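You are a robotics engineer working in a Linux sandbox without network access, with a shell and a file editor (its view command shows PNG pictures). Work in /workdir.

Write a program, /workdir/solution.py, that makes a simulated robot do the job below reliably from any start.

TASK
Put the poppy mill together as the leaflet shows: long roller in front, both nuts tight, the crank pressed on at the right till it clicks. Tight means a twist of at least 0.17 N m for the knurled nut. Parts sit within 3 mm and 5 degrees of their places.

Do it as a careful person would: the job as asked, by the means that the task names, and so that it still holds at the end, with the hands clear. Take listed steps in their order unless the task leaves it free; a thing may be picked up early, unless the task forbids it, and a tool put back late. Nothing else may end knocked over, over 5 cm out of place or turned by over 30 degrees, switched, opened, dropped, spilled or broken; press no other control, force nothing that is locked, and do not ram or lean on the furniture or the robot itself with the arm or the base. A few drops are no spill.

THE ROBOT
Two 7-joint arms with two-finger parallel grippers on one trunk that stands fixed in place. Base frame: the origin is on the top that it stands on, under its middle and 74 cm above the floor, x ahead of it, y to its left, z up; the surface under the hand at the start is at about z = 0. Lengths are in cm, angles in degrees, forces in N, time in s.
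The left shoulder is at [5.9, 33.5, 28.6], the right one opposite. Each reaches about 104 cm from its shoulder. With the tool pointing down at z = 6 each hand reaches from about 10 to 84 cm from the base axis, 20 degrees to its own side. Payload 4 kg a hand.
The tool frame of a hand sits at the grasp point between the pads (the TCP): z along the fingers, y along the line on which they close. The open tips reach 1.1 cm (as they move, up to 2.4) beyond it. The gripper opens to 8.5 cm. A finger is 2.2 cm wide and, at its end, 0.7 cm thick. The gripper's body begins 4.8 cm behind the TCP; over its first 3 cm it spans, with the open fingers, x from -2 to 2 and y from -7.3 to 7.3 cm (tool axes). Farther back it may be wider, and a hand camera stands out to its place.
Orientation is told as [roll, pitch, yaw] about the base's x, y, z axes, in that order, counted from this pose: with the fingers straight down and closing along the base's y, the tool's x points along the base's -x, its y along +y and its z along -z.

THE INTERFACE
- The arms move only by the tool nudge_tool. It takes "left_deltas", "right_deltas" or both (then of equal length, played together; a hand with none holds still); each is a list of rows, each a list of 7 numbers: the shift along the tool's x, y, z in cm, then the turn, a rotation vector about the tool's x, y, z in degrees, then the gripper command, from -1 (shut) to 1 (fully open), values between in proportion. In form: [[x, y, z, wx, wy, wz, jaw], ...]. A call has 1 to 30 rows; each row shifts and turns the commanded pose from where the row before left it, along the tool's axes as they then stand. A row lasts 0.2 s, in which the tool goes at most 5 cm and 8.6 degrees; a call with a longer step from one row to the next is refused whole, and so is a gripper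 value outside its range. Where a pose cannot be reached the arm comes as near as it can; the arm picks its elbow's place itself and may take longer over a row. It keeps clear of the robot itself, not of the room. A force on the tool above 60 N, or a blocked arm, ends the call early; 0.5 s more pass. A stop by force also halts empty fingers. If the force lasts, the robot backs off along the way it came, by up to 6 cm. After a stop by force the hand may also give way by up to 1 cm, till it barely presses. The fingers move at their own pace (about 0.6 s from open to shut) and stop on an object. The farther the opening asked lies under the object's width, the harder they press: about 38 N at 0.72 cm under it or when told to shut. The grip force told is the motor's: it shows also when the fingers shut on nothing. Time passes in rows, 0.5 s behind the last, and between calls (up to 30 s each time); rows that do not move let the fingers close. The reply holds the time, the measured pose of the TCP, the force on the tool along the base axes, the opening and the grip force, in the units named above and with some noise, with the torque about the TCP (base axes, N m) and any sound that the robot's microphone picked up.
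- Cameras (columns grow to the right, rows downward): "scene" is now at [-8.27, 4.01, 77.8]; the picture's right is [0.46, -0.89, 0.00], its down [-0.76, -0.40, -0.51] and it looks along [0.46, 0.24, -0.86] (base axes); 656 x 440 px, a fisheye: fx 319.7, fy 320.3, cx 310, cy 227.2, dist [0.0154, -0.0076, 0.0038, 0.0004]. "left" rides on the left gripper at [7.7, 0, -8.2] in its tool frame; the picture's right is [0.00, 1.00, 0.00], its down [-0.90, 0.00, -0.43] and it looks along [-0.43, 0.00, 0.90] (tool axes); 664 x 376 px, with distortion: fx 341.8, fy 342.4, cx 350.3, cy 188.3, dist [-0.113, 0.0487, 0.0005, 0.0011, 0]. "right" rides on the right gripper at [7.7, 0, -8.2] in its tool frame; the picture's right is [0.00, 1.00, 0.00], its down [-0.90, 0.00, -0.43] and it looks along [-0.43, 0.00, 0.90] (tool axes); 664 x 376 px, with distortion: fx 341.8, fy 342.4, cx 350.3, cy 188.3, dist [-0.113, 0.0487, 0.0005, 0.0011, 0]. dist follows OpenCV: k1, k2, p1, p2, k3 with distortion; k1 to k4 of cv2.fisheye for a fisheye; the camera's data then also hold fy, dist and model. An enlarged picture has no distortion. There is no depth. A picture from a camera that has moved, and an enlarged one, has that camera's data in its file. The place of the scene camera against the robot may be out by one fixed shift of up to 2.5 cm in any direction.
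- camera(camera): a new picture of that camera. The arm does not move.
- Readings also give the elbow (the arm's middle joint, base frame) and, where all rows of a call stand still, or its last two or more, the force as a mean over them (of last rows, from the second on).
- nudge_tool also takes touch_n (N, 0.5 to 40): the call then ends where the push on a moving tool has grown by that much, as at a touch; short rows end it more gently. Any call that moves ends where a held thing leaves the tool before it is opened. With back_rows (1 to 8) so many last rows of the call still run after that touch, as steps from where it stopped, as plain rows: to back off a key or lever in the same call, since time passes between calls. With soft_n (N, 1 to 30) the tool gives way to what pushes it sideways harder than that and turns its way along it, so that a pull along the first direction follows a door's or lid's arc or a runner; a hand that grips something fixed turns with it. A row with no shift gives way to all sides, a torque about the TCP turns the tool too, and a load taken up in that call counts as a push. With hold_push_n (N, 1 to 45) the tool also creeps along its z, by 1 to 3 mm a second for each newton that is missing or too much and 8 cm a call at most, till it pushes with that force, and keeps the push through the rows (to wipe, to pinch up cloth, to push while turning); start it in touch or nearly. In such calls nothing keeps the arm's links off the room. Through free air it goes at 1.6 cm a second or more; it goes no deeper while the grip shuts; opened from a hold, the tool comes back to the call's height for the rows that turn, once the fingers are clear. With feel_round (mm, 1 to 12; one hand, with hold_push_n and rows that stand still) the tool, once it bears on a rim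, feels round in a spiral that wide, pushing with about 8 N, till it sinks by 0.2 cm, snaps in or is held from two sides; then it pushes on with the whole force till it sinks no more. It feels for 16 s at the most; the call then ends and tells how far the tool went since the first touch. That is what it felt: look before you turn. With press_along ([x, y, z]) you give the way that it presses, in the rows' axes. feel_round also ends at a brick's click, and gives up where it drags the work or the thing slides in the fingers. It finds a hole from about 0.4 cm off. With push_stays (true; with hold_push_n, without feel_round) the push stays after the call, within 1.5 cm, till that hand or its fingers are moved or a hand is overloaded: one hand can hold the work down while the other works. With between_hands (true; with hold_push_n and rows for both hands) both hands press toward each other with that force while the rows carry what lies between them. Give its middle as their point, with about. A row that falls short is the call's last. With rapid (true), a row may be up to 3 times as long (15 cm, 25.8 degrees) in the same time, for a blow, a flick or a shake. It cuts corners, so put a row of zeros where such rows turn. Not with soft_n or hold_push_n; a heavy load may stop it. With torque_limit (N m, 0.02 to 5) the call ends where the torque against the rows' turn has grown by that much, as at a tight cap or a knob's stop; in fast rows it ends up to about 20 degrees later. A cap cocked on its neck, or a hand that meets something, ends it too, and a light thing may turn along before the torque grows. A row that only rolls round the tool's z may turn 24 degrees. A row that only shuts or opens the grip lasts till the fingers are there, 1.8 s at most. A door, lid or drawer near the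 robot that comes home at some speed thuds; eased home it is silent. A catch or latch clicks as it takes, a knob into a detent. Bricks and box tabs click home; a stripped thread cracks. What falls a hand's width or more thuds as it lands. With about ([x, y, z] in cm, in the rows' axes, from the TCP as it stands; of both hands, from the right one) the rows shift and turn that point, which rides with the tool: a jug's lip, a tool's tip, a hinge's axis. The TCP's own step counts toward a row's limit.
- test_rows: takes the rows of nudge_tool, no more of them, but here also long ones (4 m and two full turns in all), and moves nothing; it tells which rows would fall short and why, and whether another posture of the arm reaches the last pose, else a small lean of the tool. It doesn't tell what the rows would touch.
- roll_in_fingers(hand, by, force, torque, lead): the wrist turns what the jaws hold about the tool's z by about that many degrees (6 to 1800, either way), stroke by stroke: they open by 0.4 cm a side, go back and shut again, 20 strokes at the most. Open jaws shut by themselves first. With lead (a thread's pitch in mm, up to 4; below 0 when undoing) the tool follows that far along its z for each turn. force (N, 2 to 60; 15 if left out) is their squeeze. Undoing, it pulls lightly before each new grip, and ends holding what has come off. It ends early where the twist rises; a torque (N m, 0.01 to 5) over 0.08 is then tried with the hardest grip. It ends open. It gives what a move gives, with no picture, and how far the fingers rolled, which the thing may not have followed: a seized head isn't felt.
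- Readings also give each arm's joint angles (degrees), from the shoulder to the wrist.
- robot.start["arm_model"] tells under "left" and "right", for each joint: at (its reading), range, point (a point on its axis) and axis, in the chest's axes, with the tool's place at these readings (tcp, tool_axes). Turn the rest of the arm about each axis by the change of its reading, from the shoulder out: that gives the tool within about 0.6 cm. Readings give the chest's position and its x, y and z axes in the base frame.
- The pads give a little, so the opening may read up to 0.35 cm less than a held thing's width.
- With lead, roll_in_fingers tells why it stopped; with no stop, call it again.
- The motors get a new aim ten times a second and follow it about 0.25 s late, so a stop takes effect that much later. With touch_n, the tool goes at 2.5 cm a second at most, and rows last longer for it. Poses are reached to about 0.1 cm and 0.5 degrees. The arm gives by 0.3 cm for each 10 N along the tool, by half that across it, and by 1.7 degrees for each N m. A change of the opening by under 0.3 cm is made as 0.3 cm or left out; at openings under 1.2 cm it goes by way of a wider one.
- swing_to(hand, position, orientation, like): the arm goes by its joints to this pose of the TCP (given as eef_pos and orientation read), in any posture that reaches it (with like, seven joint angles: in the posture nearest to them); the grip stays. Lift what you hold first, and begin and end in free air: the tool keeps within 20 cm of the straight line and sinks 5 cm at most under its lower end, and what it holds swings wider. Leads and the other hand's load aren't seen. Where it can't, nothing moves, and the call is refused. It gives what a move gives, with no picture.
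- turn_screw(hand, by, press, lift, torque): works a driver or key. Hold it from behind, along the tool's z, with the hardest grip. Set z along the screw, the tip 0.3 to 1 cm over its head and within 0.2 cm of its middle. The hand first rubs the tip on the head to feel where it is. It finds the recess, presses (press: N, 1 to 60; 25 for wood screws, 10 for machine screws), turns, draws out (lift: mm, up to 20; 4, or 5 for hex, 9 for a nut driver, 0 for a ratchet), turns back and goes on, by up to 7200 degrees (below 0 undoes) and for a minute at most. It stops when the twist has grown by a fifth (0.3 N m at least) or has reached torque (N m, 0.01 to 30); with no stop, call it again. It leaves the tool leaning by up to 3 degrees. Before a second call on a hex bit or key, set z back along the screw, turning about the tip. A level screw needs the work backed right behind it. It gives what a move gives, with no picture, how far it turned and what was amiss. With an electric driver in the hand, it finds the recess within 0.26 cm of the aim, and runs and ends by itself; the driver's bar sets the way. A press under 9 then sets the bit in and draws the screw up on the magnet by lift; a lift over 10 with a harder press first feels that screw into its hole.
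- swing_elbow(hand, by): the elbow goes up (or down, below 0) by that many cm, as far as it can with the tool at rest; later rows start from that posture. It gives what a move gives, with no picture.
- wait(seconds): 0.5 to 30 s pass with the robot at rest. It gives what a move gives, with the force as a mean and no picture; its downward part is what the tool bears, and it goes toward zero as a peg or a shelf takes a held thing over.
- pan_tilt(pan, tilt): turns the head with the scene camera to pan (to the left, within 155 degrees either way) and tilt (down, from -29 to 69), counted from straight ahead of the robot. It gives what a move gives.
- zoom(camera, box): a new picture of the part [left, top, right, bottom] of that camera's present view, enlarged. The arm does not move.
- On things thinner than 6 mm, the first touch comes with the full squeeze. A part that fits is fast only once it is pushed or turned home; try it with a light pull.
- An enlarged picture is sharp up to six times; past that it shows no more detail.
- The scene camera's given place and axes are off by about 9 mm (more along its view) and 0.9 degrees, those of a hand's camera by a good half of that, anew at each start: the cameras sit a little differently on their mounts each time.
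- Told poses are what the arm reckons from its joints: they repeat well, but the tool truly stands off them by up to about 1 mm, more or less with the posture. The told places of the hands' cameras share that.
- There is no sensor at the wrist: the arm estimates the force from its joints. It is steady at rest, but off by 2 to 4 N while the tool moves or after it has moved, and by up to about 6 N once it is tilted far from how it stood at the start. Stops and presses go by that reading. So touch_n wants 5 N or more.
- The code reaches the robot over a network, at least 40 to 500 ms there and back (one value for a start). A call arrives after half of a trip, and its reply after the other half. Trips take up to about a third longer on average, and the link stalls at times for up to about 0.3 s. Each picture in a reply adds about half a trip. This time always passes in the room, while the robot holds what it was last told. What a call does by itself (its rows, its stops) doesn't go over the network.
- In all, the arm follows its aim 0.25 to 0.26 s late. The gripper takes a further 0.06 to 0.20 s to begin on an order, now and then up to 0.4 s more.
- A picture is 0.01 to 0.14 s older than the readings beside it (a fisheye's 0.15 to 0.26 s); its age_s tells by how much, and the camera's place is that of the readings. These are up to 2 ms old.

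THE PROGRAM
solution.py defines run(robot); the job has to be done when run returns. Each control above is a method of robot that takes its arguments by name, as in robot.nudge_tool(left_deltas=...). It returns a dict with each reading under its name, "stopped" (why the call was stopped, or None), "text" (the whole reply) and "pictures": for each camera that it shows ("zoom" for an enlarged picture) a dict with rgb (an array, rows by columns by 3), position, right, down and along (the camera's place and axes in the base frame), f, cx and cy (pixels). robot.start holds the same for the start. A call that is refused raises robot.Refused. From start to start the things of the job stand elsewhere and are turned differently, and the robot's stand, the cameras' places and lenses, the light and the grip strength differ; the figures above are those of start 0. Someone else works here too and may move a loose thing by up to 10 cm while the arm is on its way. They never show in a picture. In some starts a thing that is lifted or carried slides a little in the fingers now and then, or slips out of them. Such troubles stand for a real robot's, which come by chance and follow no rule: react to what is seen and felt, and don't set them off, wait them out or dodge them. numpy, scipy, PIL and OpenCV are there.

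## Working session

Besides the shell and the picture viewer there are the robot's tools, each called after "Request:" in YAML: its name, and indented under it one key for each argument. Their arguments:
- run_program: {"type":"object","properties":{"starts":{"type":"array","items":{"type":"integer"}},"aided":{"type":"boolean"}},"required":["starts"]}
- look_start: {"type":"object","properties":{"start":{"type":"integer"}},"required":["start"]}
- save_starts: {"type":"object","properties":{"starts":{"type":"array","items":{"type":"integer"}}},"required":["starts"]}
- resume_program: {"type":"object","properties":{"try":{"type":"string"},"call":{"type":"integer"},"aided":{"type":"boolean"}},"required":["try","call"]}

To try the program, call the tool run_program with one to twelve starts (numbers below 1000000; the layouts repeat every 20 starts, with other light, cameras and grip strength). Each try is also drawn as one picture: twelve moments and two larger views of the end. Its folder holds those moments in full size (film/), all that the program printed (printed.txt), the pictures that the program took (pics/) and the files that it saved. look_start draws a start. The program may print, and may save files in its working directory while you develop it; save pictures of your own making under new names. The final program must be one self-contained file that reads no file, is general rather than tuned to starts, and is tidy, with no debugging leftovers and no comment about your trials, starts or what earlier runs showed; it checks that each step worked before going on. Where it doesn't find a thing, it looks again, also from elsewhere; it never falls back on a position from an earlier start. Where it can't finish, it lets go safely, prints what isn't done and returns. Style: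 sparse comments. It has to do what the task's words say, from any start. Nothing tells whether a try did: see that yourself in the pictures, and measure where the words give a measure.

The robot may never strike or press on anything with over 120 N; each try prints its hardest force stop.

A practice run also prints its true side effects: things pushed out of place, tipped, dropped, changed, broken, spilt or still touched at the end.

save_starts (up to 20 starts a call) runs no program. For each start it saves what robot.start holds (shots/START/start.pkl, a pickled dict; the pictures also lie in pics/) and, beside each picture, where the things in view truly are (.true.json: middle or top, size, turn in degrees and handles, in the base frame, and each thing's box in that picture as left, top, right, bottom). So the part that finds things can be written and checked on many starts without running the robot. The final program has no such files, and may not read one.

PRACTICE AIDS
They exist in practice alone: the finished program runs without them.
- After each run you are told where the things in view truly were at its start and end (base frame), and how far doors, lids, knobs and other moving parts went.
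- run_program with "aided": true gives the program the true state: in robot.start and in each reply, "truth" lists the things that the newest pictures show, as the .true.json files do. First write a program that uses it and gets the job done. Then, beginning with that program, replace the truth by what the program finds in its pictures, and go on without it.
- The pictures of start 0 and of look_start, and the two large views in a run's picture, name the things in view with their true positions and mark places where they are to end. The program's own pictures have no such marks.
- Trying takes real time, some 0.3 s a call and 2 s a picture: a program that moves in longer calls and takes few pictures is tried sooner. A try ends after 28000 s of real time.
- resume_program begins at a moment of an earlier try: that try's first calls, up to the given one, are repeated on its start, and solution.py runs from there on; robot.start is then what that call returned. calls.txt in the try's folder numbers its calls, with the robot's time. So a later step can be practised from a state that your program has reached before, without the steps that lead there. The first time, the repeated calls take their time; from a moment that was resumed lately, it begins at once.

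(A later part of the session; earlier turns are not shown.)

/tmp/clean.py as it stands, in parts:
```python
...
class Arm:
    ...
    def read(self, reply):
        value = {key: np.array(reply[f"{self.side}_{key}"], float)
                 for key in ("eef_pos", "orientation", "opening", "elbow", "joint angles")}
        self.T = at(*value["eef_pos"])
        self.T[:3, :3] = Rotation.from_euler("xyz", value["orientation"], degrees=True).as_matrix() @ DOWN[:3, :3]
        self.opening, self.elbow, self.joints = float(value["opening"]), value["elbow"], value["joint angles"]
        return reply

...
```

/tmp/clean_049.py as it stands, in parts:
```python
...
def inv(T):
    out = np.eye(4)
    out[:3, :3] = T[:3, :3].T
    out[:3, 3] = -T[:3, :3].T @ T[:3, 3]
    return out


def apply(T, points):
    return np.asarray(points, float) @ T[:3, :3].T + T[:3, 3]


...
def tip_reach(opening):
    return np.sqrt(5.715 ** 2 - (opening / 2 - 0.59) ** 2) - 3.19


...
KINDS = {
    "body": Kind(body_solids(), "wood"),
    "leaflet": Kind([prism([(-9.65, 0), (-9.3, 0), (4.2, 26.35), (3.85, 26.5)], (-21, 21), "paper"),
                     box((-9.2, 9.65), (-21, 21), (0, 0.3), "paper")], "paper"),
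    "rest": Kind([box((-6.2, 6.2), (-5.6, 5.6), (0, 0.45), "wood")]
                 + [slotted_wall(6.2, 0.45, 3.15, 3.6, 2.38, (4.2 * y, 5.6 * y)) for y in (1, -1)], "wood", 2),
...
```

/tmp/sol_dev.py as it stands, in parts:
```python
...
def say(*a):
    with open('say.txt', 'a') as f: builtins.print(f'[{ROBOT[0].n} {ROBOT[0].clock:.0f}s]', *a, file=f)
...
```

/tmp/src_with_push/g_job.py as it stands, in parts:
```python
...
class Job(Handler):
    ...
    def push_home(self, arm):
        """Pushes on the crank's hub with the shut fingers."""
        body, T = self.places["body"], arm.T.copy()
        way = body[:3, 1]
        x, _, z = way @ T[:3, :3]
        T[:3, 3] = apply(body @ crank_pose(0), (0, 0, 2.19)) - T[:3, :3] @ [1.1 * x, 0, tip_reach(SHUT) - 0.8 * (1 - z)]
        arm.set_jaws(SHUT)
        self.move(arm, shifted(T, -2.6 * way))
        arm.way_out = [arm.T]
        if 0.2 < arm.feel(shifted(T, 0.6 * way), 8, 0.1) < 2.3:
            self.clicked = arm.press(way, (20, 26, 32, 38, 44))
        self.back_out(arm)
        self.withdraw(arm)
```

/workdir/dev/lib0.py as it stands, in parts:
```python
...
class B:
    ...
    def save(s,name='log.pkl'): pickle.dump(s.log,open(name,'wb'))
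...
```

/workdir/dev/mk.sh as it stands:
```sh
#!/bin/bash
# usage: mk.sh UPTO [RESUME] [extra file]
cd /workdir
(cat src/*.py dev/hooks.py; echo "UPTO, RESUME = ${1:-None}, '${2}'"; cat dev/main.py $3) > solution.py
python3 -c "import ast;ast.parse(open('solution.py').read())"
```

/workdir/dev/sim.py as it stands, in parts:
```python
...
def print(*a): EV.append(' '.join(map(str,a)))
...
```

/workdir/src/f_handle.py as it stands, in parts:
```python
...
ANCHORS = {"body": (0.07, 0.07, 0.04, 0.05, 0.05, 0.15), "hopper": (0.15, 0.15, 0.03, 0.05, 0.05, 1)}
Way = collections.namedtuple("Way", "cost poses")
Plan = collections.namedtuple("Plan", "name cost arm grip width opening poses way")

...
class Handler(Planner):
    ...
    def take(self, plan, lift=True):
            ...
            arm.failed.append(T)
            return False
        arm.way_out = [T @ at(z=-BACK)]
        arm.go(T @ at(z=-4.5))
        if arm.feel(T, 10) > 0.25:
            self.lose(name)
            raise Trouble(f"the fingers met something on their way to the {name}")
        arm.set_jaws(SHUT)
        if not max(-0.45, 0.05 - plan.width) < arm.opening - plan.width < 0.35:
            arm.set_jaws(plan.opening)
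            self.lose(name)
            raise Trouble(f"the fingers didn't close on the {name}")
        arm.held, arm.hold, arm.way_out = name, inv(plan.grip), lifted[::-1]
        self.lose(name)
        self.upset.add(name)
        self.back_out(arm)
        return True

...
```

```bash
cd /workdir; python3 - <<'E'
import glob,re
for f in sorted(glob.glob('runs/0[234]*/say.txt')):
    L=open(f).read().split('\n')
    try: a=next(i for i,l in enumerate(L) if 'STEP crank' in l)
    except StopIteration: continue
    b=next((i for i,l in enumerate(L) if 'STEP hopper' in l),len(L))
    out=[]
    for l in L[a:b]:
        if 'PRESS' in l: out.append('P'+l.split('PRESS')[1].replace('went','w'))
        elif 'CHECK crank' in l:
            v=l.split('CHECK crank')[1].strip(' []').split(); out.append(f'out {-float(v[1])-7.35:.2f}')
        elif 'PRINT' in l and 'LAY' not in l: out.append('!'+l.split('PRINT ')[1][:50])
        elif 'feel short' in l and out and out[-1].startswith('out'): out.append('feel '+l.split('feel short')[1].split()[0])
    if any('False' in o for o in out): print(f.split('/')[1],' | '.join(out))
E
```

```text
026_start202 P False 24 [0.5 0.  0.9] w 0.45 | out 0.04 | feel 0.97 | P True 26 [0.5 0.  0.9] w 0.13 | out -0.05
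026_start203 P False 24 [ 0.3 -0.   1. ] w 0.5 | out 0.31 | feel 0.67 | P True 32 [ 0.3 -0.   1. ] w 0.14 | out 0.01
028_start211 P False 24 [-1. -0. -0.] w 0.05 | out 0.09 | feel 0.67 | P True 26 [-1. -0. -0.] w 0.13 | out -0.04
032_start215 P False 24 [ 0.5 -0.   0.9] w 0.42 | out 0.33 | feel 0.77 | P True 26 [ 0.5 -0.   0.9] w 0.16 | out -0.06
033_start301 P False 24 [ 1. -0.  0.] w 0.04 | out 0.62 | feel 0.22 | P True 32 [ 1. -0.  0.] w 0.13 | out -0.06
033_start303 P False 24 [ 0.3 -0.   1. ] w 0.16 | out 0.33 | feel 0.58 | P True 32 [ 0.3 -0.   1. ] w 0.16 | out -0.01
033_start304 P False 24 [ 0.5 -0.   0.9] w 0.23 | out 0.45 | feel 0.57 | P True 32 [ 0.5 -0.   0.9] w 0.14 | out -0.05
034_start307 P False 24 [-1.   0.   0.3] w 0.08 | out 0.08 | feel 1.6 | out -0.08 | out -0.28 | !crank: the crank sits 0.3 cm and 4 degrees off its | !crank: the crank isn't where it was | P True 24 [ 1. -0.  0.] w 0.28 | out 0.01 | out 0.00
034_start311 P False 24 [-1. -0. -0.] w 0.11 | out 0.45 | feel 0.19 | P True 32 [-1. -0. -0.] w 0.12 | out -0.10
035_start307 P False 24 [-1.   0.   0.3] w 0.04 | out 0.73 | feel 1.41 | out 0.58 | out 0.69 | !crank: the crank sits 0.7 cm and 7 degrees off its | P False 24 [ 1. -0.  0.] w 0.09 | out 0.20 | feel 0.65 | P True 32 [ 1. -0. -0.] w 0.12 | out -0.04
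036_start316 P False 24 [-1.  0. -0.] w 0.17 | out 0.63 | feel 0.64 | P True 26 [-1.  0. -0.] w 0.13 | out -0.10
036_start317 P False 24 [-0.9  0.   0.5] w 0.14 | out 0.63 | feel 0.92 | P True 26 [-0.9  0.   0.5] w 0.14 | out 0.09
038_start400 P False 24 [-1.  0. -0.] w 0.12 | out 0.68 | feel 0.8 | P True 26 [-1.  0. -0.] w 0.13 | out -0.18
038_start402 P False 24 [ 0.5 -0.   0.9] w 0.53 | out 0.10 | feel 0.93 | P True 26 [ 0.5 -0.   0.9] w 0.11 | out -0.03
038_start403 P False 24 [0.3 0.  1. ] w 0.1 | out 0.41 | feel 0.75 | P True 32 [ 0.3 -0.   1. ] w 0.11 | out 0.02
039_start413 P False 24 [-1.  0. -0.] w 0.03 | out 0.54 | feel 0.65 | P True 32 [-1.  0. -0.] w 0.12 | out -0.09
040_start417 P False 24 [-0.9  0.   0.5] w 0.05 | out 0.55 | feel 1.03 | P True 32 [-0.9 -0.   0.5] w 0.16 | out 0.08
040_start418 P False 24 [-1.  0. -0.] w 0.07 | out 0.59 | feel 0.7 | P True 26 [-1.  0. -0.] w 0.11 | out -0.13
041_start505 P False 24 [-1.  0. -0.] w 0.02 | out 0.67 | feel 0.59 | P True 26 [-1.  0. -0.] w 0.16 | out -0.07
043_start506 !crank: the crank slipped out of the fingers | !crank: the crank slipped out of the fingers | !crank: the crank has slid in the fingers and has t | !crank: the crank slipped out of the fingers | P False 24 [-1.  0. -0.] w 0.01 | out 0.69 | feel 0.69 | P True 32 [-1.  0. -0.] w 0.11 | out -0.07
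043_start509 P False 24 [-0. -0.  1.] w 0.34 | out 0.14 | feel 0.52 | P True 32 [-0. -0.  1.] w 0.1 | out -0.01
043_start512 P False 24 [ 1. -0.  0.] w 0.13 | out 0.80 | feel 0.72 | P True 26 [ 1. -0.  0.] w 0.12 | out -0.08
045_start516 P False 24 [-1.  0. -0.] w -0.01 | out 0.81 | feel 0.62 | P True 26 [-1.  0. -0.] w 0.12 | out -0.16
045_start518 !crank: the crank doesn't go home | P False 24 [1. 0. 0.] w 0.09 | out 0.78 | feel 0.7 | P True 32 [ 1. -0.  0.] w 0.14 | out -0.05
045_start530 P False 24 [-0.2  0.   1. ] w 0.94 | out 0.21 | feel 0.75 | P True 26 [-0.2  0.   1. ] w 0.15 | out 0.11
```

```bash
cd /workdir; ls -d runs/*307* runs/*618*; for d in runs/*307*; do echo == $d; grep -n "< arm.feel(shifted(T, 0.6" $d/solution.py; sed -n '/STEP crank/,/STEP hopper/p' $d/say.txt | grep -E "PRESS|CHECK|feel|PRINT|choose|>" | cut -c1-200; done
```

```text
runs/034_start307
runs/035_start307
runs/048_start618
runs/049_start618
== runs/034_start307
[241 841s] choose crank right w 2.2 open 4.4 pick [ 28.11 -50.37   2.96] tilt 14 roll 210 play 17 put [ 37.99 -19.66  11.41] tilt 15 roll 256 play 25 0.3s
[249 857s]   feel short 0.03 err [ 0.02 -0.05 -0.03 -0.    0.18  0.21] F [0.4, -1.1, 1.9]
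[254 864s]   match <lambda> body [0.86 0.34]
[257 873s]   feel short 0.37 err [ 0.37 -0.01 -0.04 -0.14  0.04 -0.37] F [3.6, -3.6, 1.5]
[261 886s] PRINT PRESS False 24 [-1.   0.   0.3] went 0.08
[265 895s]   match <lambda> body [0.7  0.44]
[265 895s] CHECK crank [ -1.78  -7.43   9.57  73.37  67.71 -73.95]
[269 903s]   feel short 1.6 err [ 1.55  0.03 -0.41 -0.16  0.41  0.07] F [1.0, -2.5, 1.4]
[272 906s]   match <lambda> body [0.78 0.4 ]
[272 906s] CHECK crank [ -1.87  -7.27   9.95  66.61  65.93 -71.36]
[275 910s]   match <lambda> body [0.74 0.49]
[275 910s] CHECK crank [ -1.98  -7.07   9.66  65.85  67.83 -68.31]
[275 910s] PRINT crank: the crank sits 0.3 cm and 4 degrees off its place
[275 910s] choose crank right w 2.2 open 3.7 pick [ 37.95 -19.23  11.36] tilt 12 roll 81 play 25 put [ 37.99 -19.59  11.17] tilt 15 roll 76 play 25 0.3s
[278 916s] PRINT crank: the crank isn't where it was
[296 949s] choose crank right w 2.2 open 4.4 pick [ 37.84 -20.31  10.93] tilt 9 roll 91 play 23 put [ 37.99 -19.17  11.22] tilt 0 roll 113 play 28 0.4s
[305 999s]   feel short -0.06 err [ 0.05  0.04  0.05 -0.18  0.11  0.23] F [1.1, -2.9, 0.6]
[310 1005s]   match <lambda> body [0. 0.]
[313 1014s]   feel short 0.37 err [-0.37 -0.04 -0.03 -0.12 -0.29 -0.03] F [2.7, -7.8, 0.9]
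[316 1024s]    > nudge_tool  snap
[317 1026s] PRINT PRESS True 24 [ 1. -0.  0.] went 0.28
[321 1037s]   match <lambda> body [0.85 0.28]
[321 1037s] CHECK crank [ -1.94  -7.36   9.59  69.94  76.86 -69.01]
[324 1041s]   match <lambda> body [0.94 0.25]
[324 1041s] CHECK crank [ -1.93  -7.35   9.55  68.23  70.02 -69.1 ]
== runs/035_start307
1913:        if 0.2 < arm.feel(shifted(T, 0.6 * way), 8, 0.1) < 1.4:
[241 0s] choose crank right w 2.2 open 4.4 pick [ 28.11 -50.37   2.96] tilt 14 roll 210 play 17 put [ 37.99 -19.66  11.41] tilt 15 roll 256 play 25 0.5s
[249 858s]   feel short 0.03 err [ 0.04  0.04 -0.03 -0.02  0.08  0.1 ] F [1.5, -1.8, 3.4]
[254 864s]   match <lambda> body [0.84 0.34]
[257 874s]   feel short 0.4 err [ 0.39  0.01 -0.06 -0.15  0.19 -0.12] F [2.1, -4.1, 1.1]
[261 886s] PRINT PRESS False 24 [-1.   0.   0.3] went 0.04
[265 894s]   match <lambda> body [0.7  0.47]
[265 894s] CHECK crank [ -1.86  -8.08   9.46  76.81  74.01 -65.95]
[269 907s]   feel short 1.41 err [ 1.37 -0.04 -0.36 -0.08  0.02 -0.01] F [2.2, -1.1, 2.6]
[272 910s]   match <lambda> body [0.79 0.37]
[272 910s] CHECK crank [ -1.83  -7.93   9.52  73.62  75.92 -68.06]
[275 916s]   match <lambda> body [0.82 0.43]
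[275 916s] CHECK crank [ -1.81  -8.04   9.65  74.24  76.03 -67.93]
[275 916s] PRINT crank: the crank sits 0.7 cm and 7 degrees off its place
[275 916s] choose crank right w 2.2 open 4.4 pick [ 38.08 -20.06  11.05] tilt 8 roll 95 play 28 put [ 37.99 -19.17  11.22] tilt 0 roll 113 play 28 0.3s
[281 929s]   feel short -0.08 err [ 0.12 -0.11  0.08 -0.16 -0.18 -0.03] F [2.4, -2.0, 1.1]
[286 933s]   match <lambda> body [0. 0.]
[289 943s]   feel short 0.34 err [-0.34 -0.05 -0.05  0.17 -0.43 -0.26] F [1.3, -2.9, 1.9]
[293 955s] PRINT PRESS False 24 [ 1. -0.  0.] went 0.09
[297 965s]   match <lambda> body [0.89 0.24]
[297 965s] CHECK crank [ -1.87  -7.55   9.39  70.11  76.24 -68.5 ]
[301 978s]   feel short 0.65 err [-0.65  0.07  0.01  0.12 -0.22  0.06] F [4.5, -1.6, -0.3]
[304 988s]    > nudge_tool  snap
[305 990s] PRINT PRESS True 32 [ 1. -0. -0.] went 0.12
[308 994s]   match <lambda> body [0.87 0.07]
[308 994s] CHECK crank [ -1.83  -7.31   9.61  68.94  69.31 -69.98]
```

```bash
cd /workdir; d=$(ls -d runs/*618* | head -1); grep -n -B8 -A14 " wait" $d/calls.txt | awk '{printf "%s:%s:%s ", $1,$2,$4}' | fold -w 200
```

```text
464-464:1138.2:nudge_tool 465-465:1145.0:nudge_tool 466-466:1148.0:nudge_tool 467-467:1151.0:nudge_tool 468-468:1154.0:nudge_tool 469-469:1156.1:nudge_tool 470-470:1158.1:nudge_tool 471-471:1160.2:nud
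ge_tool 472:472:1164.8:wait 473-473:1164.9:zoom 474-474:1169.3:nudge_tool 475-475:1169.4:test_rows 476-476:1170.7:nudge_tool 477-477:1174.4:nudge_tool 478-478:1177.4:nudge_tool 479-479:1180.3:nudge_to
ol 480-480:1183.3:nudge_tool 481-481:1186.8:nudge_tool 482-482:1188.4:nudge_tool 483-483:1188.8:test_rows 484-484:1190.0:nudge_tool 485-485:1190.0:zoom 486-486:1190.2:test_rows --:: 495-495:1200.6:nud
ge_tool 496-496:1207.2:nudge_tool 497-497:1210.2:nudge_tool 498-498:1213.1:nudge_tool 499-499:1216.1:nudge_tool 500-500:1218.2:nudge_tool 501-501:1219.4:nudge_tool 502-502:1220.2:nudge_tool 503:503:12
24.8:wait 504-504:1224.9:zoom 505-505:1229.7:nudge_tool 506-506:1229.8:test_rows 507-507:1229.9:test_rows 508-508:1230.2:test_rows 509-509:1230.4:test_rows 510-510:1230.6:test_rows 511-511:1230.8:test
_rows 512-512:1231.1:test_rows 513-513:1232.3:swing_elbow 514-514:1233.0:test_rows 515-515:1234.0:nudge_tool 516-516:1234.4:test_rows 517-517:1239.8:nudge_tool --:: 532-532:1257.1:nudge_tool 533-533:1
264.0:nudge_tool 534-534:1266.9:nudge_tool 535-535:1269.9:nudge_tool 536-536:1272.9:nudge_tool 537-537:1275.0:nudge_tool 538-538:1276.7:nudge_tool 539-539:1278.4:nudge_tool 540:540:1283.0:wait 541-541
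:1283.1:zoom 542-542:1287.4:nudge_tool 543-543:1287.5:test_rows 544-544:1288.2:nudge_tool 545-545:1294.1:nudge_tool 546-546:1297.1:nudge_tool 547-547:1300.1:nudge_tool 548-548:1302.2:nudge_tool 549-54
9:1303.4:nudge_tool 550-550:1305.2:nudge_tool 551-551:1305.3:zoom 552-552:1307.1:test_rows 553-553:1310.5:nudge_tool 554-554:1310.6:test_rows 
```

```bash
cd /workdir; export OMP_NUM_THREADS=1 OPENBLAS_NUM_THREADS=1; cat > /tmp/w.py <<'E'
exec(open('/tmp/clean_049.py').read())
def widest(kind,grip,width,opening,deeper):
    x, y, z = apply(inv(grip), kind.shape.cloud).T
    return np.ptp(y[(np.abs(x) < 1.1) & (np.abs(y) < opening / 2) & (z < tip_reach(width) + deeper)])
for n,k in KINDS.items():
    if not len(k.pinches): continue
    g=k.grips; d=collections.defaultdict(list)
    for G,w in zip(g.poses,g.widths):
        try: d[w].append(widest(k,G,w,min(w+2.2,8.5),0.3)-w)
        except ValueError: d[w].append(-9)
    for w,v in d.items(): print(n,w,len(v),np.percentile(v,[0,10,50,90,100]).round(2))
E
python3 /tmp/w.py
```

```text
scuttle 0.45 56 [-0.08 -0.08 -0.05  1.11  1.11]
scuttle 7.7 20 [-0.14 -0.14 -0.14 -0.14 -0.14]
scuttle 4.9 30 [0. 0. 0. 0. 0.]
long roller 3.6 864 [-0.01 -0.01 -0.01  0.    0.01]
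long roller 7.8 48 [0.04 0.23 0.29 0.42 0.42]
short roller 3.6 864 [-0.01 -0.01 -0.01  0.    0.01]
short roller 7.8 48 [0.   0.04 0.32 0.57 0.57]
keeper 2.4 252 [-0.02 -0.02 -0.02 -0.02 -0.02]
keeper 6.8 96 [-0.04 -0.04 -0.04 -0.04 -0.04]
keeper 4.5 26 [0.   0.   0.   0.94 1.17]
nut 2.45 2304 [0.07 0.07 0.07 0.07 0.07]
crank 2.2 158 [-0.03 -0.03 -0.03  0.93  0.98]
crank 0.52 48 [0. 0. 0. 0. 0.]
hopper 7.8 72 [-0.04 -0.04 -0.04 -0.04 -0.04]
hopper 0.3 28 [0. 0. 0. 0. 0.]
hopper 0.38 104 [0. 0. 0. 0. 0.]
cover 2.2 474 [-0.01 -0.01  1.01  1.88  2.14]
cover 6.9 6 [1.3 1.3 1.3 1.3 1.3]
cover 1.23 80 [0. 0. 0. 0. 0.]
```

```bash
cd /workdir; ls runs/051_start703/pics; python3 - <<'E'
from PIL import Image
import glob
f=glob.glob('/workdir/runs/051_start703/pics/*right.png')[0]
Image.open(f).resize((1328,752)).save('/tmp/r.png')
E
```

```text
451_left.json
451_left.png
452_right.json
452_right.png
```

View /tmp/r.png

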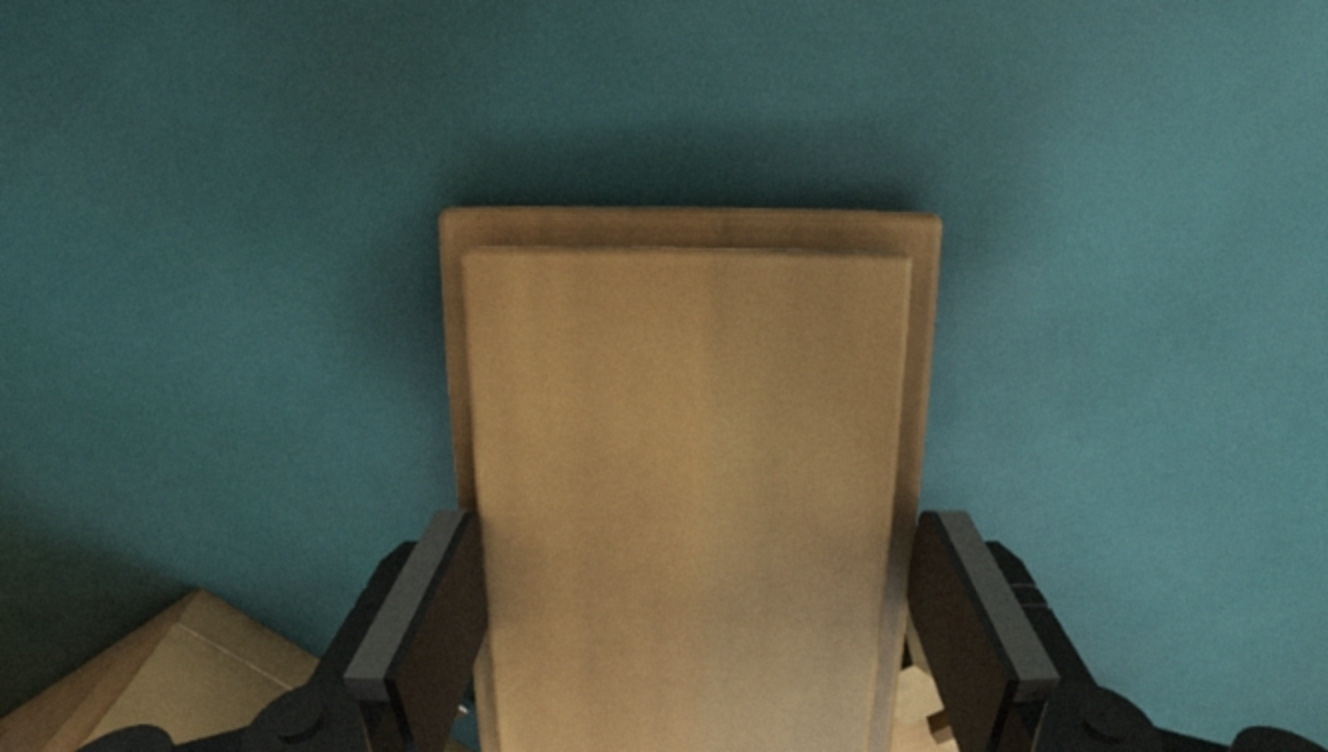

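```bash
cd /workdir; python3 - <<'E'
def sub(p,a,b):
    s=open(p).read(); assert s.count(a)==1,(a,s.count(a)); open(p,'w').write(s.replace(a,b))
sub('src/f_handle.py','''        if not max(-0.45, 0.05 - plan.width) < arm.opening - plan.width < 0.35:
''','''        if not any(max(0.05, width - 0.45) < arm.opening < width + 0.35 for width in (plan.width, *ON_RIM.get(name, ()))):
''')
sub('src/f_handle.py','''Way = collections.namedtuple("Way", "cost poses")
''','''ON_RIM = {"cover": (7.55, 8.1)}  # the openings with one finger, or both, on the rim instead of the lip
Way = collections.namedtuple("Way", "cost poses")
''')
sub('src/g_job.py','''8, 0.1) < 2.3:''','''8, 0.1) < 1.25:''')
sub('src/g_job.py','''        """Pushes on the crank's hub with the shut fingers."""''','''        """Pushes on the crank's hub with the shut fingers, unless it is wedged far out on the axle."""''')
E
diff <(cat src/*.py) /tmp/clean_049.py; dev/mk.sh None
```

```text
1386d1385
< ON_RIM = {"cover": (7.55, 8.1)}  # the openings with one finger, or both, on the rim instead of the lip
1618c1617
<         if not any(max(0.05, width - 0.45) < arm.opening < width + 0.35 for width in (plan.width, *ON_RIM.get(name, ()))):
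---
>         if not max(-0.45, 0.05 - plan.width) < arm.opening - plan.width < 0.35:
1951c1950
<         """Pushes on the crank's hub with the shut fingers, unless it is wedged far out on the axle."""
---
>         """Pushes on the crank's hub with the shut fingers."""
1959c1958
<         if 0.2 < arm.feel(shifted(T, 0.6 * way), 8, 0.1) < 1.25:
---
>         if 0.2 < arm.feel(shifted(T, 0.6 * way), 8, 0.1) < 2.3:
```

Request:
run_program:
  starts: [703,705,618,307]

```text
start 703: the program ran to its end; ended at 954 s after 327 calls; force stops 0; side effects: none; picture: runs/053_start703/film.png
truly, at the start (base frame, cm): meal scuttle middle [18.9, -5.6, 2.5], turned -53.0 degrees; long roller middle [34.8, -23.6, 2.8], turned 8.0 degrees; short roller middle [27.5, -23.2, 2.8], turned 8.0 degrees; axle keeper middle [12.1, 6.9, 1.6], turned 78.0 degrees; axle keeper middle [34.2, 18.4, 1.6], turned 27.0 degrees; seed hopper middle [61.2, 0.8, 4.3], turned 79.0 degrees; hopper cover middle [48.0, -30.3, 1.8], turned 100.0 degrees; knurled nut middle [47.7, 13.4, 0.8], turned -140.0 degrees; knurled nut middle [32.7, 29.0, 0.8], turned 40.0 degrees; mill crank middle [36.0, -43.5, 2.9], turned -164.0 degrees; roller rest middle [31.1, -22.7, 1.6], turned -82.0 degrees
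truly, at the end (base frame, cm): meal scuttle middle [38.3, -5.1, 3.7], turned -90.0 degrees; long roller middle [37.9, -6.3, 9.6], turned 0.0 degrees; short roller middle [41.7, -5.1, 9.6], turned -180.0 degrees; axle keeper middle [39.7, -10.6, 11.8], turned 90.0 degrees; axle keeper middle [39.8, 0.7, 11.8], turned 90.0 degrees; seed hopper middle [39.8, -5.0, 15.9], turned 89.0 degrees; hopper cover middle [39.9, -5.2, 21.2], turned 89.0 degrees; knurled nut middle [39.8, 0.7, 14.2], turned -152.0 degrees; knurled nut middle [39.8, -10.7, 14.2], turned 3.0 degrees; mill crank middle [37.9, -15.2, 6.3], turned 1.0 degrees
[268] PRESS False 24 [ 0.4 -0.   0.9] went 0.38
[280] PRESS True 32 [ 0.4 -0.   0.9] went 0.12
[327] The poppy mill is put together.

start 705: the program ran to its end; ended at 1032 s after 375 calls; force stops 0; side effects: none; picture: runs/053_start705/film.png
truly, at the start (base frame, cm): meal scuttle middle [17.1, 17.6, 2.5], turned -153.0 degrees; long roller middle [17.1, -21.4, 2.8], turned -24.0 degrees; short roller middle [11.1, -17.2, 2.8], turned -24.0 degrees; axle keeper middle [17.2, 4.8, 1.6], turned -118.0 degrees; axle keeper middle [45.9, 31.7, 1.6], turned -124.0 degrees; seed hopper middle [51.8, 0.3, 4.3], turned -151.0 degrees; hopper cover middle [36.4, -27.4, 1.8], turned 109.0 degrees; knurled nut middle [32.4, 21.0, 0.8], turned 55.0 degrees; knurled nut middle [37.7, 20.4, 0.8], turned -114.0 degrees; mill crank middle [22.8, -36.4, 1.1], turned 0.0 degrees
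truly, at the end (base frame, cm): meal scuttle middle [33.3, -5.0, 3.7], turned -90.0 degrees; long roller middle [32.9, -6.3, 9.6], turned 0.0 degrees; short roller middle [36.7, -4.9, 9.6], turned 180.0 degrees; axle keeper middle [34.8, 0.7, 11.8], turned -90.0 degrees; axle keeper middle [34.8, -10.7, 11.8], turned -90.0 degrees; seed hopper middle [34.8, -4.9, 15.9], turned -90.0 degrees; hopper cover middle [34.8, -5.0, 21.2], turned 91.0 degrees; knurled nut middle [34.8, -10.7, 14.2], turned 30.0 degrees; knurled nut middle [34.8, 0.7, 14.2], turned -144.0 degrees; mill crank middle [32.7, -15.2, 6.3], turned 180.0 degrees
[73] scuttle: the scuttle slipped out of the fingers
[284] LAY crank [44. 23.] [0]
[314] PRESS False 24 [-1.  0. -0.] went 0.04
[326] PRESS True 32 [-1.  0. -0.] went 0.16
[375] The poppy mill is put together.

start 618: the program ran to its end; ended at 1359 s after 559 calls; force stops 0; side effects: none; picture: runs/053_start618/film.png
truly, at the start (base frame, cm): meal scuttle middle [11.1, 13.4, 2.5], turned -96.0 degrees; long roller middle [26.1, -28.7, 2.8], turned 25.0 degrees; short roller middle [19.0, -30.5, 2.8], turned 25.0 degrees; axle keeper middle [30.8, 23.1, 1.6], turned -169.0 degrees; axle keeper middle [32.1, 9.7, 1.6], turned -97.0 degrees; seed hopper middle [46.5, -2.2, 4.3], turned -20.0 degrees; hopper cover middle [10.8, -12.2, 1.8], turned -112.0 degrees; knurled nut middle [25.5, 15.7, 0.8], turned 162.0 degrees; knurled nut middle [24.3, 20.8, 0.8], turned -53.0 degrees; mill crank middle [18.0, -44.6, 1.1], turned -176.0 degrees; leaflet middle [49.6, -40.7, 13.3], turned -87.0 degrees; roller rest middle [22.4, -28.9, 1.6], turned -65.0 degrees
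truly, at the end (base frame, cm): meal scuttle middle [28.3, -10.0, 3.7], turned -90.0 degrees; long roller middle [27.9, -11.3, 9.6], turned 0.0 degrees; short roller middle [31.6, -9.9, 9.6], turned 0.0 degrees; axle keeper middle [29.8, -15.7, 11.8], turned 90.0 degrees; axle keeper middle [29.7, -4.3, 11.8], turned -90.0 degrees; seed hopper middle [29.8, -10.0, 15.9], turned 90.0 degrees; hopper cover middle [29.8, -10.0, 21.2], turned -90.0 degrees; knurled nut middle [29.8, -4.3, 14.2], turned 147.0 degrees; knurled nut middle [29.8, -15.7, 14.2], turned -118.0 degrees; mill crank middle [28.0, -20.2, 6.3], turned 0.0 degrees; leaflet middle [49.6, -40.7, 13.3], turned -87.0 degrees
[67] scuttle: the fingers didn't close on the scuttle
[95] LAY scuttle [49. 25.] [0]
[99] scuttle: the scuttle slipped out of the fingers
[175] short roller: the short roller slipped out of the fingers
[320] LAY nut 1 [46. 18.] [0]
[379] LAY crank [43. 21.] [0]
[413] PRESS False 24 [-1.  0. -0.] went 0.05
[425] PRESS True 26 [-1.  0. -0.] went 0.14
[436] hopper: the hopper slipped out of the fingers
[468] hopper: the hopper slipped out of the fingers
[496] LAY hopper [50. 20.] [1]
[525] caught hopper
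[559] The poppy mill is put together.

start 307: the program ran to its end; ended at 1171 s after 371 calls; force stops 0; side effects: none; picture: runs/053_start307/film.png
truly, at the start (base frame, cm): meal scuttle middle [26.3, 7.1, 2.5], turned 172.0 degrees; long roller middle [31.0, -30.8, 2.8], turned 1.0 degrees; short roller middle [23.8, -29.5, 2.8], turned 1.0 degrees; axle keeper middle [46.7, 34.3, 1.6], turned 106.0 degrees; axle keeper middle [21.6, 25.9, 1.6], turned -35.0 degrees; seed hopper middle [47.4, 12.9, 4.3], turned -109.0 degrees; hopper cover middle [21.0, -13.3, 1.8], turned 11.0 degrees; knurled nut middle [36.7, 16.7, 0.8], turned -105.0 degrees; knurled nut middle [50.6, 23.7, 0.8], turned -57.0 degrees; mill crank middle [31.0, -52.3, 1.1], turned -19.0 degrees; leaflet middle [61.5, -35.4, 13.3], turned -84.0 degrees; roller rest middle [27.5, -29.5, 1.6], turned -89.0 degrees
truly, at the end (base frame, cm): meal scuttle middle [38.3, -10.0, 3.7], turned -90.0 degrees; long roller middle [37.9, -11.3, 9.6], turned 0.0 degrees; short roller middle [41.6, -10.0, 9.6], turned 0.0 degrees; axle keeper middle [39.8, -15.8, 11.8], turned 90.0 degrees; axle keeper middle [39.8, -4.2, 11.8], turned -90.0 degrees; seed hopper middle [39.7, -10.0, 15.9], turned -90.0 degrees; hopper cover middle [39.8, -10.0, 21.2], turned 90.0 degrees; knurled nut middle [39.8, -4.3, 14.2], turned -123.0 degrees; knurled nut middle [39.8, -15.7, 14.2], turned -103.0 degrees; mill crank middle [37.9, -20.2, 6.3], turned 180.0 degrees
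[259] PRESS False 24 [-1.   0.   0.3] went 0.08
[263] crank: the crank isn't to be seen where it was put
[313] PRESS False 24 [ 1.  -0.   0.1] went 0.01
[324] PRESS True 26 [ 1.  -0.   0.1] went 0.11
[371] The poppy mill is put together.
```

```bash
cd /workdir; sed -n '/STEP crank/,/STEP hopper/p' runs/053_start307/say.txt | cut -c1-190 | grep -v "travel\|find scene" | head -60; for d in runs/0[12]*; do f=$(grep -o "arm.press(way, ([0-9, ]*))" $d/solution.py 2>/dev/null | head -1); [ -f $d/say.txt ] && [ -n "$f" ] && echo "$d $f $(grep -h PRESS $d/say.txt | cut -d' ' -f4- | tr '\n' '|')"; done | grep PRESS | cut -c1-220 | head -60
```

```text
[232 852s] ==== STEP crank
[232 852s] choose crank right w 2.2 open 4.4 pick [ 28.09 -50.36   2.96] tilt 14 roll 210 play 17 put [ 37.98 -19.65  11.41] tilt 15 roll 256 play 25 0.3s
[237 862s]   match inspect crank [0.62 1.  ]
[237 862s]   inspect crank [ 28.86 -48.52   1.    88.05 -14.59 -15.69] moved [0.32 1.  ]
[240 868s]   feel short 0.07 err [ 0.    0.1  -0.07 -0.13 -0.22  0.12] F [1.6, -2.5, 0.1]
[241 870s]   jaws 0.0 2.2 F [2.0, -1.1, 0.6]
[245 874s]   match measure crank [0.63 0.72]
[245 874s]   match measure crank [0.63 0.72]
[245 874s]   match measure crank [0.62 0.72]
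[245 874s]   match measure crank [0.62 0.72]
[245 874s]   match measure crank [0.63 0.72]
[245 874s]   match measure crank [0.63 0.72]
[245 874s]   match measure crank [0.62 0.72]
[245 874s]   match measure crank [0.62 0.72]
[245 874s]   match measure crank [0.62 0.72]
[245 874s]   match measure crank [0.62 0.72]
[245 874s]   match measure crank [0.63 0.72]
[245 874s]   match measure crank [0.63 0.72]
[245 874s]   sight hold [0.03 0.02 0.07] [-0.96  0.5  -0.31]
[245 874s]   match <lambda> body [0.85 0.34]
[245 874s]   anchor [-0.   -0.01 -0.02  0.   -0.    0.  ]
[248 882s]   feel short 1.84 err [ 1.79 -0.11 -0.43 -0.34  0.11  0.15] F [1.8, -2.0, 0.0]
[252 885s]   match measure crank [0.63 0.72]
[252 885s]   match measure crank [0.63 0.72]
[252 885s]   match measure crank [0.63 0.72]
[252 885s]   match measure crank [0.63 0.72]
[252 885s]   match measure crank [0.62 0.72]
[252 885s]   match measure crank [0.62 0.72]
[252 885s]   match measure crank [0.63 0.72]
[252 885s]   match measure crank [0.63 0.72]
[252 885s]   match measure crank [0.63 0.72]
[252 885s]   match measure crank [0.63 0.72]
[252 885s]   match measure crank [0.62 0.72]
[252 885s]   match measure crank [0.62 0.72]
[252 885s]   sight hold [ 0.01  0.   -0.01] [-0.13 -0.1  -0.08]
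[252 885s]   match <lambda> body [0.85 0.34]
[252 885s]   anchor [ 0.04 -0.02 -0.02  0.01 -0.    0.01]
[255 895s]   feel short 0.36 err [ 0.35  0.04 -0.1   0.08  0.4  -0.51] F [1.0, -3.0, 1.0]
[259 907s] PRINT PRESS False 24 [-1.   0.   0.3] went 0.08
[260 909s]   jaws 4.2 4.25 F [2.4, -0.8, 0.1]
[263 916s] PRINT crank: the crank isn't to be seen where it was put
[263 916s] FIND AGAIN
[283 951s]   looks 3 at [ 37.98 -21.05   1.  ]
[283 951s]   cand crank True [179.77   0.66   0.74] [ 38.42 -18.67   8.51  60.76  86.6  -51.6 ] 31.1s
[283 951s]   cand crank True [73.37  0.51  0.49] [  44.16  -15.26    0.84  -32.34  130.09 -110.53] 31.1s
[283 951s]   cand crank True [53.51  0.46  0.5 ] [  44.42  -15.5     1.03  -22.59  124.25 -115.37] 31.1s
[283 951s] choose crank right w 2.2 open 4.4 pick [ 39.12 -20.62   9.8 ] tilt 11 roll 68 play 29 put [ 37.98 -19.16  11.22] tilt 0 roll 113 play 28 0.4s
[287 995s]   straighten left [19.3 11.2 50.5 78.3 -8.6 94.5 51. ] [-16.8   9.3   3.7  77.   -0.4  93.8  41.7]
[291 1004s]   match inspect crank [0.6  0.83]
[291 1004s]   inspect crank [ 38.46 -18.69   8.53  60.22  86.64 -51.45] moved [0.05 0.5 ]
[294 1010s]   feel short 0.06 err [ 0.   -0.07 -0.06  0.23 -0.05 -0.08] F [1.1, -1.4, 2.1]
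[295 1011s]   jaws 0.0 2.15 F [2.3, -1.1, 3.3]
[299 1016s]   match measure crank [0.71 0.66]
[299 1016s]   match measure crank [0.71 0.66]
[299 1016s]   match measure crank [0.71 0.68]
[299 1016s]   match measure crank [0.71 0.68]
[299 1016s]   match measure crank [0.71 0.66]
[299 1016s]   match measure crank [0.71 0.67]
[299 1016s]   match measure crank [0.7  0.68]
[299 1016s]   match measure crank [0.7  0.68]
runs/026_start201 arm.press(way, (14, 19, 24)) PRESS True 14 [1. 0. 0.] went 0.15|
runs/026_start202 arm.press(way, (14, 19, 24)) PRESS False 24 [0.5 0.  0.9] went 0.45|PRESS True 26 [0.5 0.  0.9] went 0.13|
runs/026_start203 arm.press(way, (14, 19, 24)) PRESS False 24 [ 0.3 -0.   1. ] went 0.5|PRESS True 32 [ 0.3 -0.   1. ] went 0.14|
runs/026_start204 arm.press(way, (14, 19, 24)) PRESS True 24 [ 0.5 -0.   0.9] went 0.19|
runs/026_start207 arm.press(way, (14, 19, 24)) PRESS True 19 [-1.   0.   0.3] went 0.13|
runs/026_start208 arm.press(way, (14, 19, 24)) PRESS True 24 [-0.9  0.   0.5] went 0.24|
runs/027_start206 arm.press(way, (14, 19, 24)) PRESS True 19 [ 1. -0.  0.] went 0.19|
runs/028_start200 arm.press(way, (14, 19, 24)) PRESS True 19 [-1.  0. -0.] went 0.19|
runs/028_start209 arm.press(way, (14, 19, 24)) PRESS True 19 [-0. -0.  1.] went 0.46|
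runs/028_start211 arm.press(way, (14, 19, 24)) PRESS False 24 [-1. -0. -0.] went 0.05|PRESS True 26 [-1. -0. -0.] went 0.13|
runs/028_start212 arm.press(way, (14, 19, 24)) PRESS True 19 [ 1. -0.  0.] went 0.29|
runs/028_start213 arm.press(way, (14, 19, 24)) PRESS True 19 [-1.  0. -0.] went 0.14|
```

```bash
cd /workdir/runs/053_start307; ls pics | grep png | tr '\n' ' ' | tail -c 900; ls o2[5-9]*
```

```text
g 011_zoom.png 012_zoom.png 013_zoom.png 020_zoom.png 023_zoom.png 027_zoom.png 031_zoom.png 039_zoom.png 042_zoom.png 046_zoom.png 050_zoom.png 059_zoom.png 065_zoom.png 074_zoom.png 087_zoom.png 098_zoom.png 104_zoom.png 116_zoom.png 123_zoom.png 130_zoom.png 141_zoom.png 148_zoom.png 155_zoom.png 164_zoom.png 171_zoom.png 176_zoom.png 186_zoom.png 193_zoom.png 200_zoom.png 210_zoom.png 215_zoom.png 218_zoom.png 222_zoom.png 226_zoom.png 230_zoom.png 233_zoom.png 241_zoom.png 251_zoom.png 255_zoom.png 258_zoom.png 262_zoom.png 266_zoom.png 270_zoom.png 274_zoom.png 280_zoom.png 288_zoom.png 296_zoom.png 307_zoom.png 311_scene.png 312_zoom.png 313_zoom.png 314_zoom.png 315_zoom.png 316_zoom.png 317_zoom.png 320_zoom.png 325_zoom.png 328_zoom.png 337_zoom.png 345_zoom.png 352_zoom.png 364_zoom.png 374_zoom.png 380_zoom.png 390_zoom.png 396_zoom.png 400_zoom.png 411_zoom.png 418_zoom.png o252_body.jpg
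o252_crank.jpg
o283_seek1.jpg
o291_crank.jpg
o299_body.jpg
o299_crank.jpg
```

```bash
cd /workdir/runs/053_start307; python3 - <<'E'
from PIL import Image
W=Image.new('RGB',(3*530,2*300))
for k,n in enumerate((296,307,320,325,328,337)):
    W.paste(Image.open(f'pics/{n}_zoom.png').resize((530,300)),(k%3*530,k//3*300))
W.save('/tmp/m307.png')
E
cd /workdir; grep -l "hold_push_n" runs/0[12]*/log.txt | while read f; do echo "$f: $(grep -A0 "hold_push_n" $f | sed 's/.*hold_push_n.: \([0-9.]*\).*/\1/' | tr '\n' ' ') $(grep -c 'snap\|click' $f)"; done | head -50; grep -n "def press" -A22 runs/025*/solution.py | head -60
```

```text
runs/017_start0/log.txt: 15 -- 25 -- 35 -- 45  1
runs/018_start0/log.txt: 14 -- 18  1
runs/020_start3/log.txt: 14 -- 18 -- 22 -- 26 -- 30  1
runs/020_start5/log.txt: 14 -- 18  1
runs/026_start201/log.txt: 14 -- 6  1
runs/026_start202/log.txt: 14 -- 19 -- 24 -- 6 -- 20 -- 26 -- 6  1
runs/026_start203/log.txt: 14 -- 19 -- 24 -- 6 -- 20 -- 26 -- 32 -- 6  1
runs/026_start204/log.txt: 14 -- 19 -- 24 -- 6  1
runs/026_start207/log.txt: 14 -- 19 -- 6  1
runs/026_start208/log.txt: 14 -- 19 -- 24 -- 6  1
runs/027_start206/log.txt: 14 -- 19 -- 6  1
runs/028_start200/log.txt: 14 -- 19 -- 6  1
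runs/028_start209/log.txt: 14 -- 19 -- 6  1
runs/028_start211/log.txt: 14 -- 19 -- 24 -- 6 -- 20 -- 26 -- 6  1
runs/028_start212/log.txt: 14 -- 19 -- 6  1
runs/028_start213/log.txt: 14 -- 19 -- 6  1
runs/025_start13/solution.py:814:    def press(self, way, forces):
runs/025_start13/solution.py-815-        """Presses ever harder till something clicks, then eases off; tells whether it did."""
runs/025_start13/solution.py-816-        def push(force, rows):
runs/025_start13/solution.py-817-            return self.nudge([self.T] * rows, hold_push_n=force, press_along=(way @ self.T[:3, :3]).tolist())
runs/025_start13/solution.py-818-
runs/025_start13/solution.py-819-        clicked = any(sound in ("snap", "click") for force in forces for sound in re.findall(r"\w+", push(force, 12).get("heard", "")))
runs/025_start13/solution.py-820-        push(6, 8)
runs/025_start13/solution.py-821-        return clicked
runs/025_start13/solution.py-822-
runs/025_start13/solution.py-823-    def roll(self, by, torque):
runs/025_start13/solution.py-824-        """Screws on what is between the fingers; tells whether the twist reached the torque."""
runs/025_start13/solution.py-825-        reply = self.read(self.robot.roll_in_fingers(hand=self.side, by=float(by), torque=torque, lead=10 * PITCH))
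runs/025_start13/solution.py-826-        self.asked = self.opening
runs/025_start13/solution.py-827-        return "torque asked" in (reply["stopped"] or "")
runs/025_start13/solution.py-828-
runs/025_start13/solution.py-829-    def set_jaws(self, opening):
runs/025_start13/solution.py-830-        self.asked = opening
runs/025_start13/solution.py-831-        self.nudge([self.T])
runs/025_start13/solution.py-832-
runs/025_start13/solution.py-833-    def picture(self, points=None):
runs/025_start13/solution.py-834-        """An enlarged picture that takes in the points, or else all that the hand's camera sees."""
runs/025_start13/solution.py-835-        lens = self.lens
runs/025_start13/solution.py-836-        size = np.array(lens["rgb"].shape[1::-1])
--
runs/025_start13/solution.py:1767:    def press_on(self, arm, tools):
runs/025_start13/solution.py-1768-        way = unit(tools[-1][:3, 3] - tools[0][:3, 3])
runs/025_start13/solution.py-1769-        if arm.feel(shifted(tools[-1], 0.3 * way), 8, 0.1) > 1.1:
runs/025_start13/solution.py-1770-            return False
runs/025_start13/solution.py-1771-        self.clicked = arm.press(way, (14, 19, 24))
runs/025_start13/solution.py-1772-        arm.hold = inv(arm.T) @ tools[-1] @ arm.hold
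runs/025_start13/solution.py-1773-        return True
runs/025_start13/solution.py-1774-
runs/025_start13/solution.py-1775-    def push_home(self, arm):
runs/025_start13/solution.py-1776-        """Pushes on the crank's hub with the shut fingers."""
runs/025_start13/solution.py-1777-        way, T = self.places["body"][:3, 1], arm.T.copy()
runs/025_start13/solution.py-1778-        x, _, z = way @ T[:3, :3]
runs/025_start13/solution.py-1779-        T[:3, 3] = apply(self.places["crank"], (0, 0, 2.19)) - T[:3, :3] @ [1.1 * x, 0, tip_reach(SHUT) - 0.8 * (1 - z)]
runs/025_start13/solution.py-1780-        arm.set_jaws(SHUT)
runs/025_start13/solution.py-1781-        self.move(arm, shifted(T, -1.5 * way))
runs/025_start13/solution.py-1782-        arm.way_out = [arm.T]
runs/025_start13/solution.py-1783-        if abs(arm.feel(shifted(T, 0.7 * way), 8, 0.1) - 0.7) < 0.6:
runs/025_start13/solution.py-1784-            self.clicked = arm.press(way, (20, 26, 32, 38, 44))
runs/025_start13/solution.py-1785-        self.back_out(arm)
runs/025_start13/solution.py-1786-        self.withdraw(arm)
runs/025_start13/solution.py-1787-
runs/025_start13/solution.py-1788-
runs/025_start13/solution.py-1789-# ================= development hooks
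--
runs/025_start14/solution.py:814:    def press(self, way, forces):
runs/025_start14/solution.py-815-        """Presses ever harder till something clicks, then eases off; tells whether it did."""
runs/025_start14/solution.py-816-        def push(force, rows):
runs/025_start14/solution.py-817-            return self.nudge([self.T] * rows, hold_push_n=force, press_along=(way @ self.T[:3, :3]).tolist())
runs/025_start14/solution.py-818-
runs/025_start14/solution.py-819-        clicked = any(sound in ("snap", "click") for force in forces for sound in re.findall(r"\w+", push(force, 12).get("heard", "")))
runs/025_start14/solution.py-820-        push(6, 8)
runs/025_start14/solution.py-821-        return clicked
runs/025_start14/solution.py-822-
runs/025_start14/solution.py-823-    def roll(self, by, torque):
runs/025_start14/solution.py-824-        """Screws on what is between the fingers; tells whether the twist reached the torque."""
runs/025_start14/solution.py-825-        reply = self.read(self.robot.roll_in_fingers(hand=self.side, by=float(by), torque=torque, lead=10 * PITCH))
```

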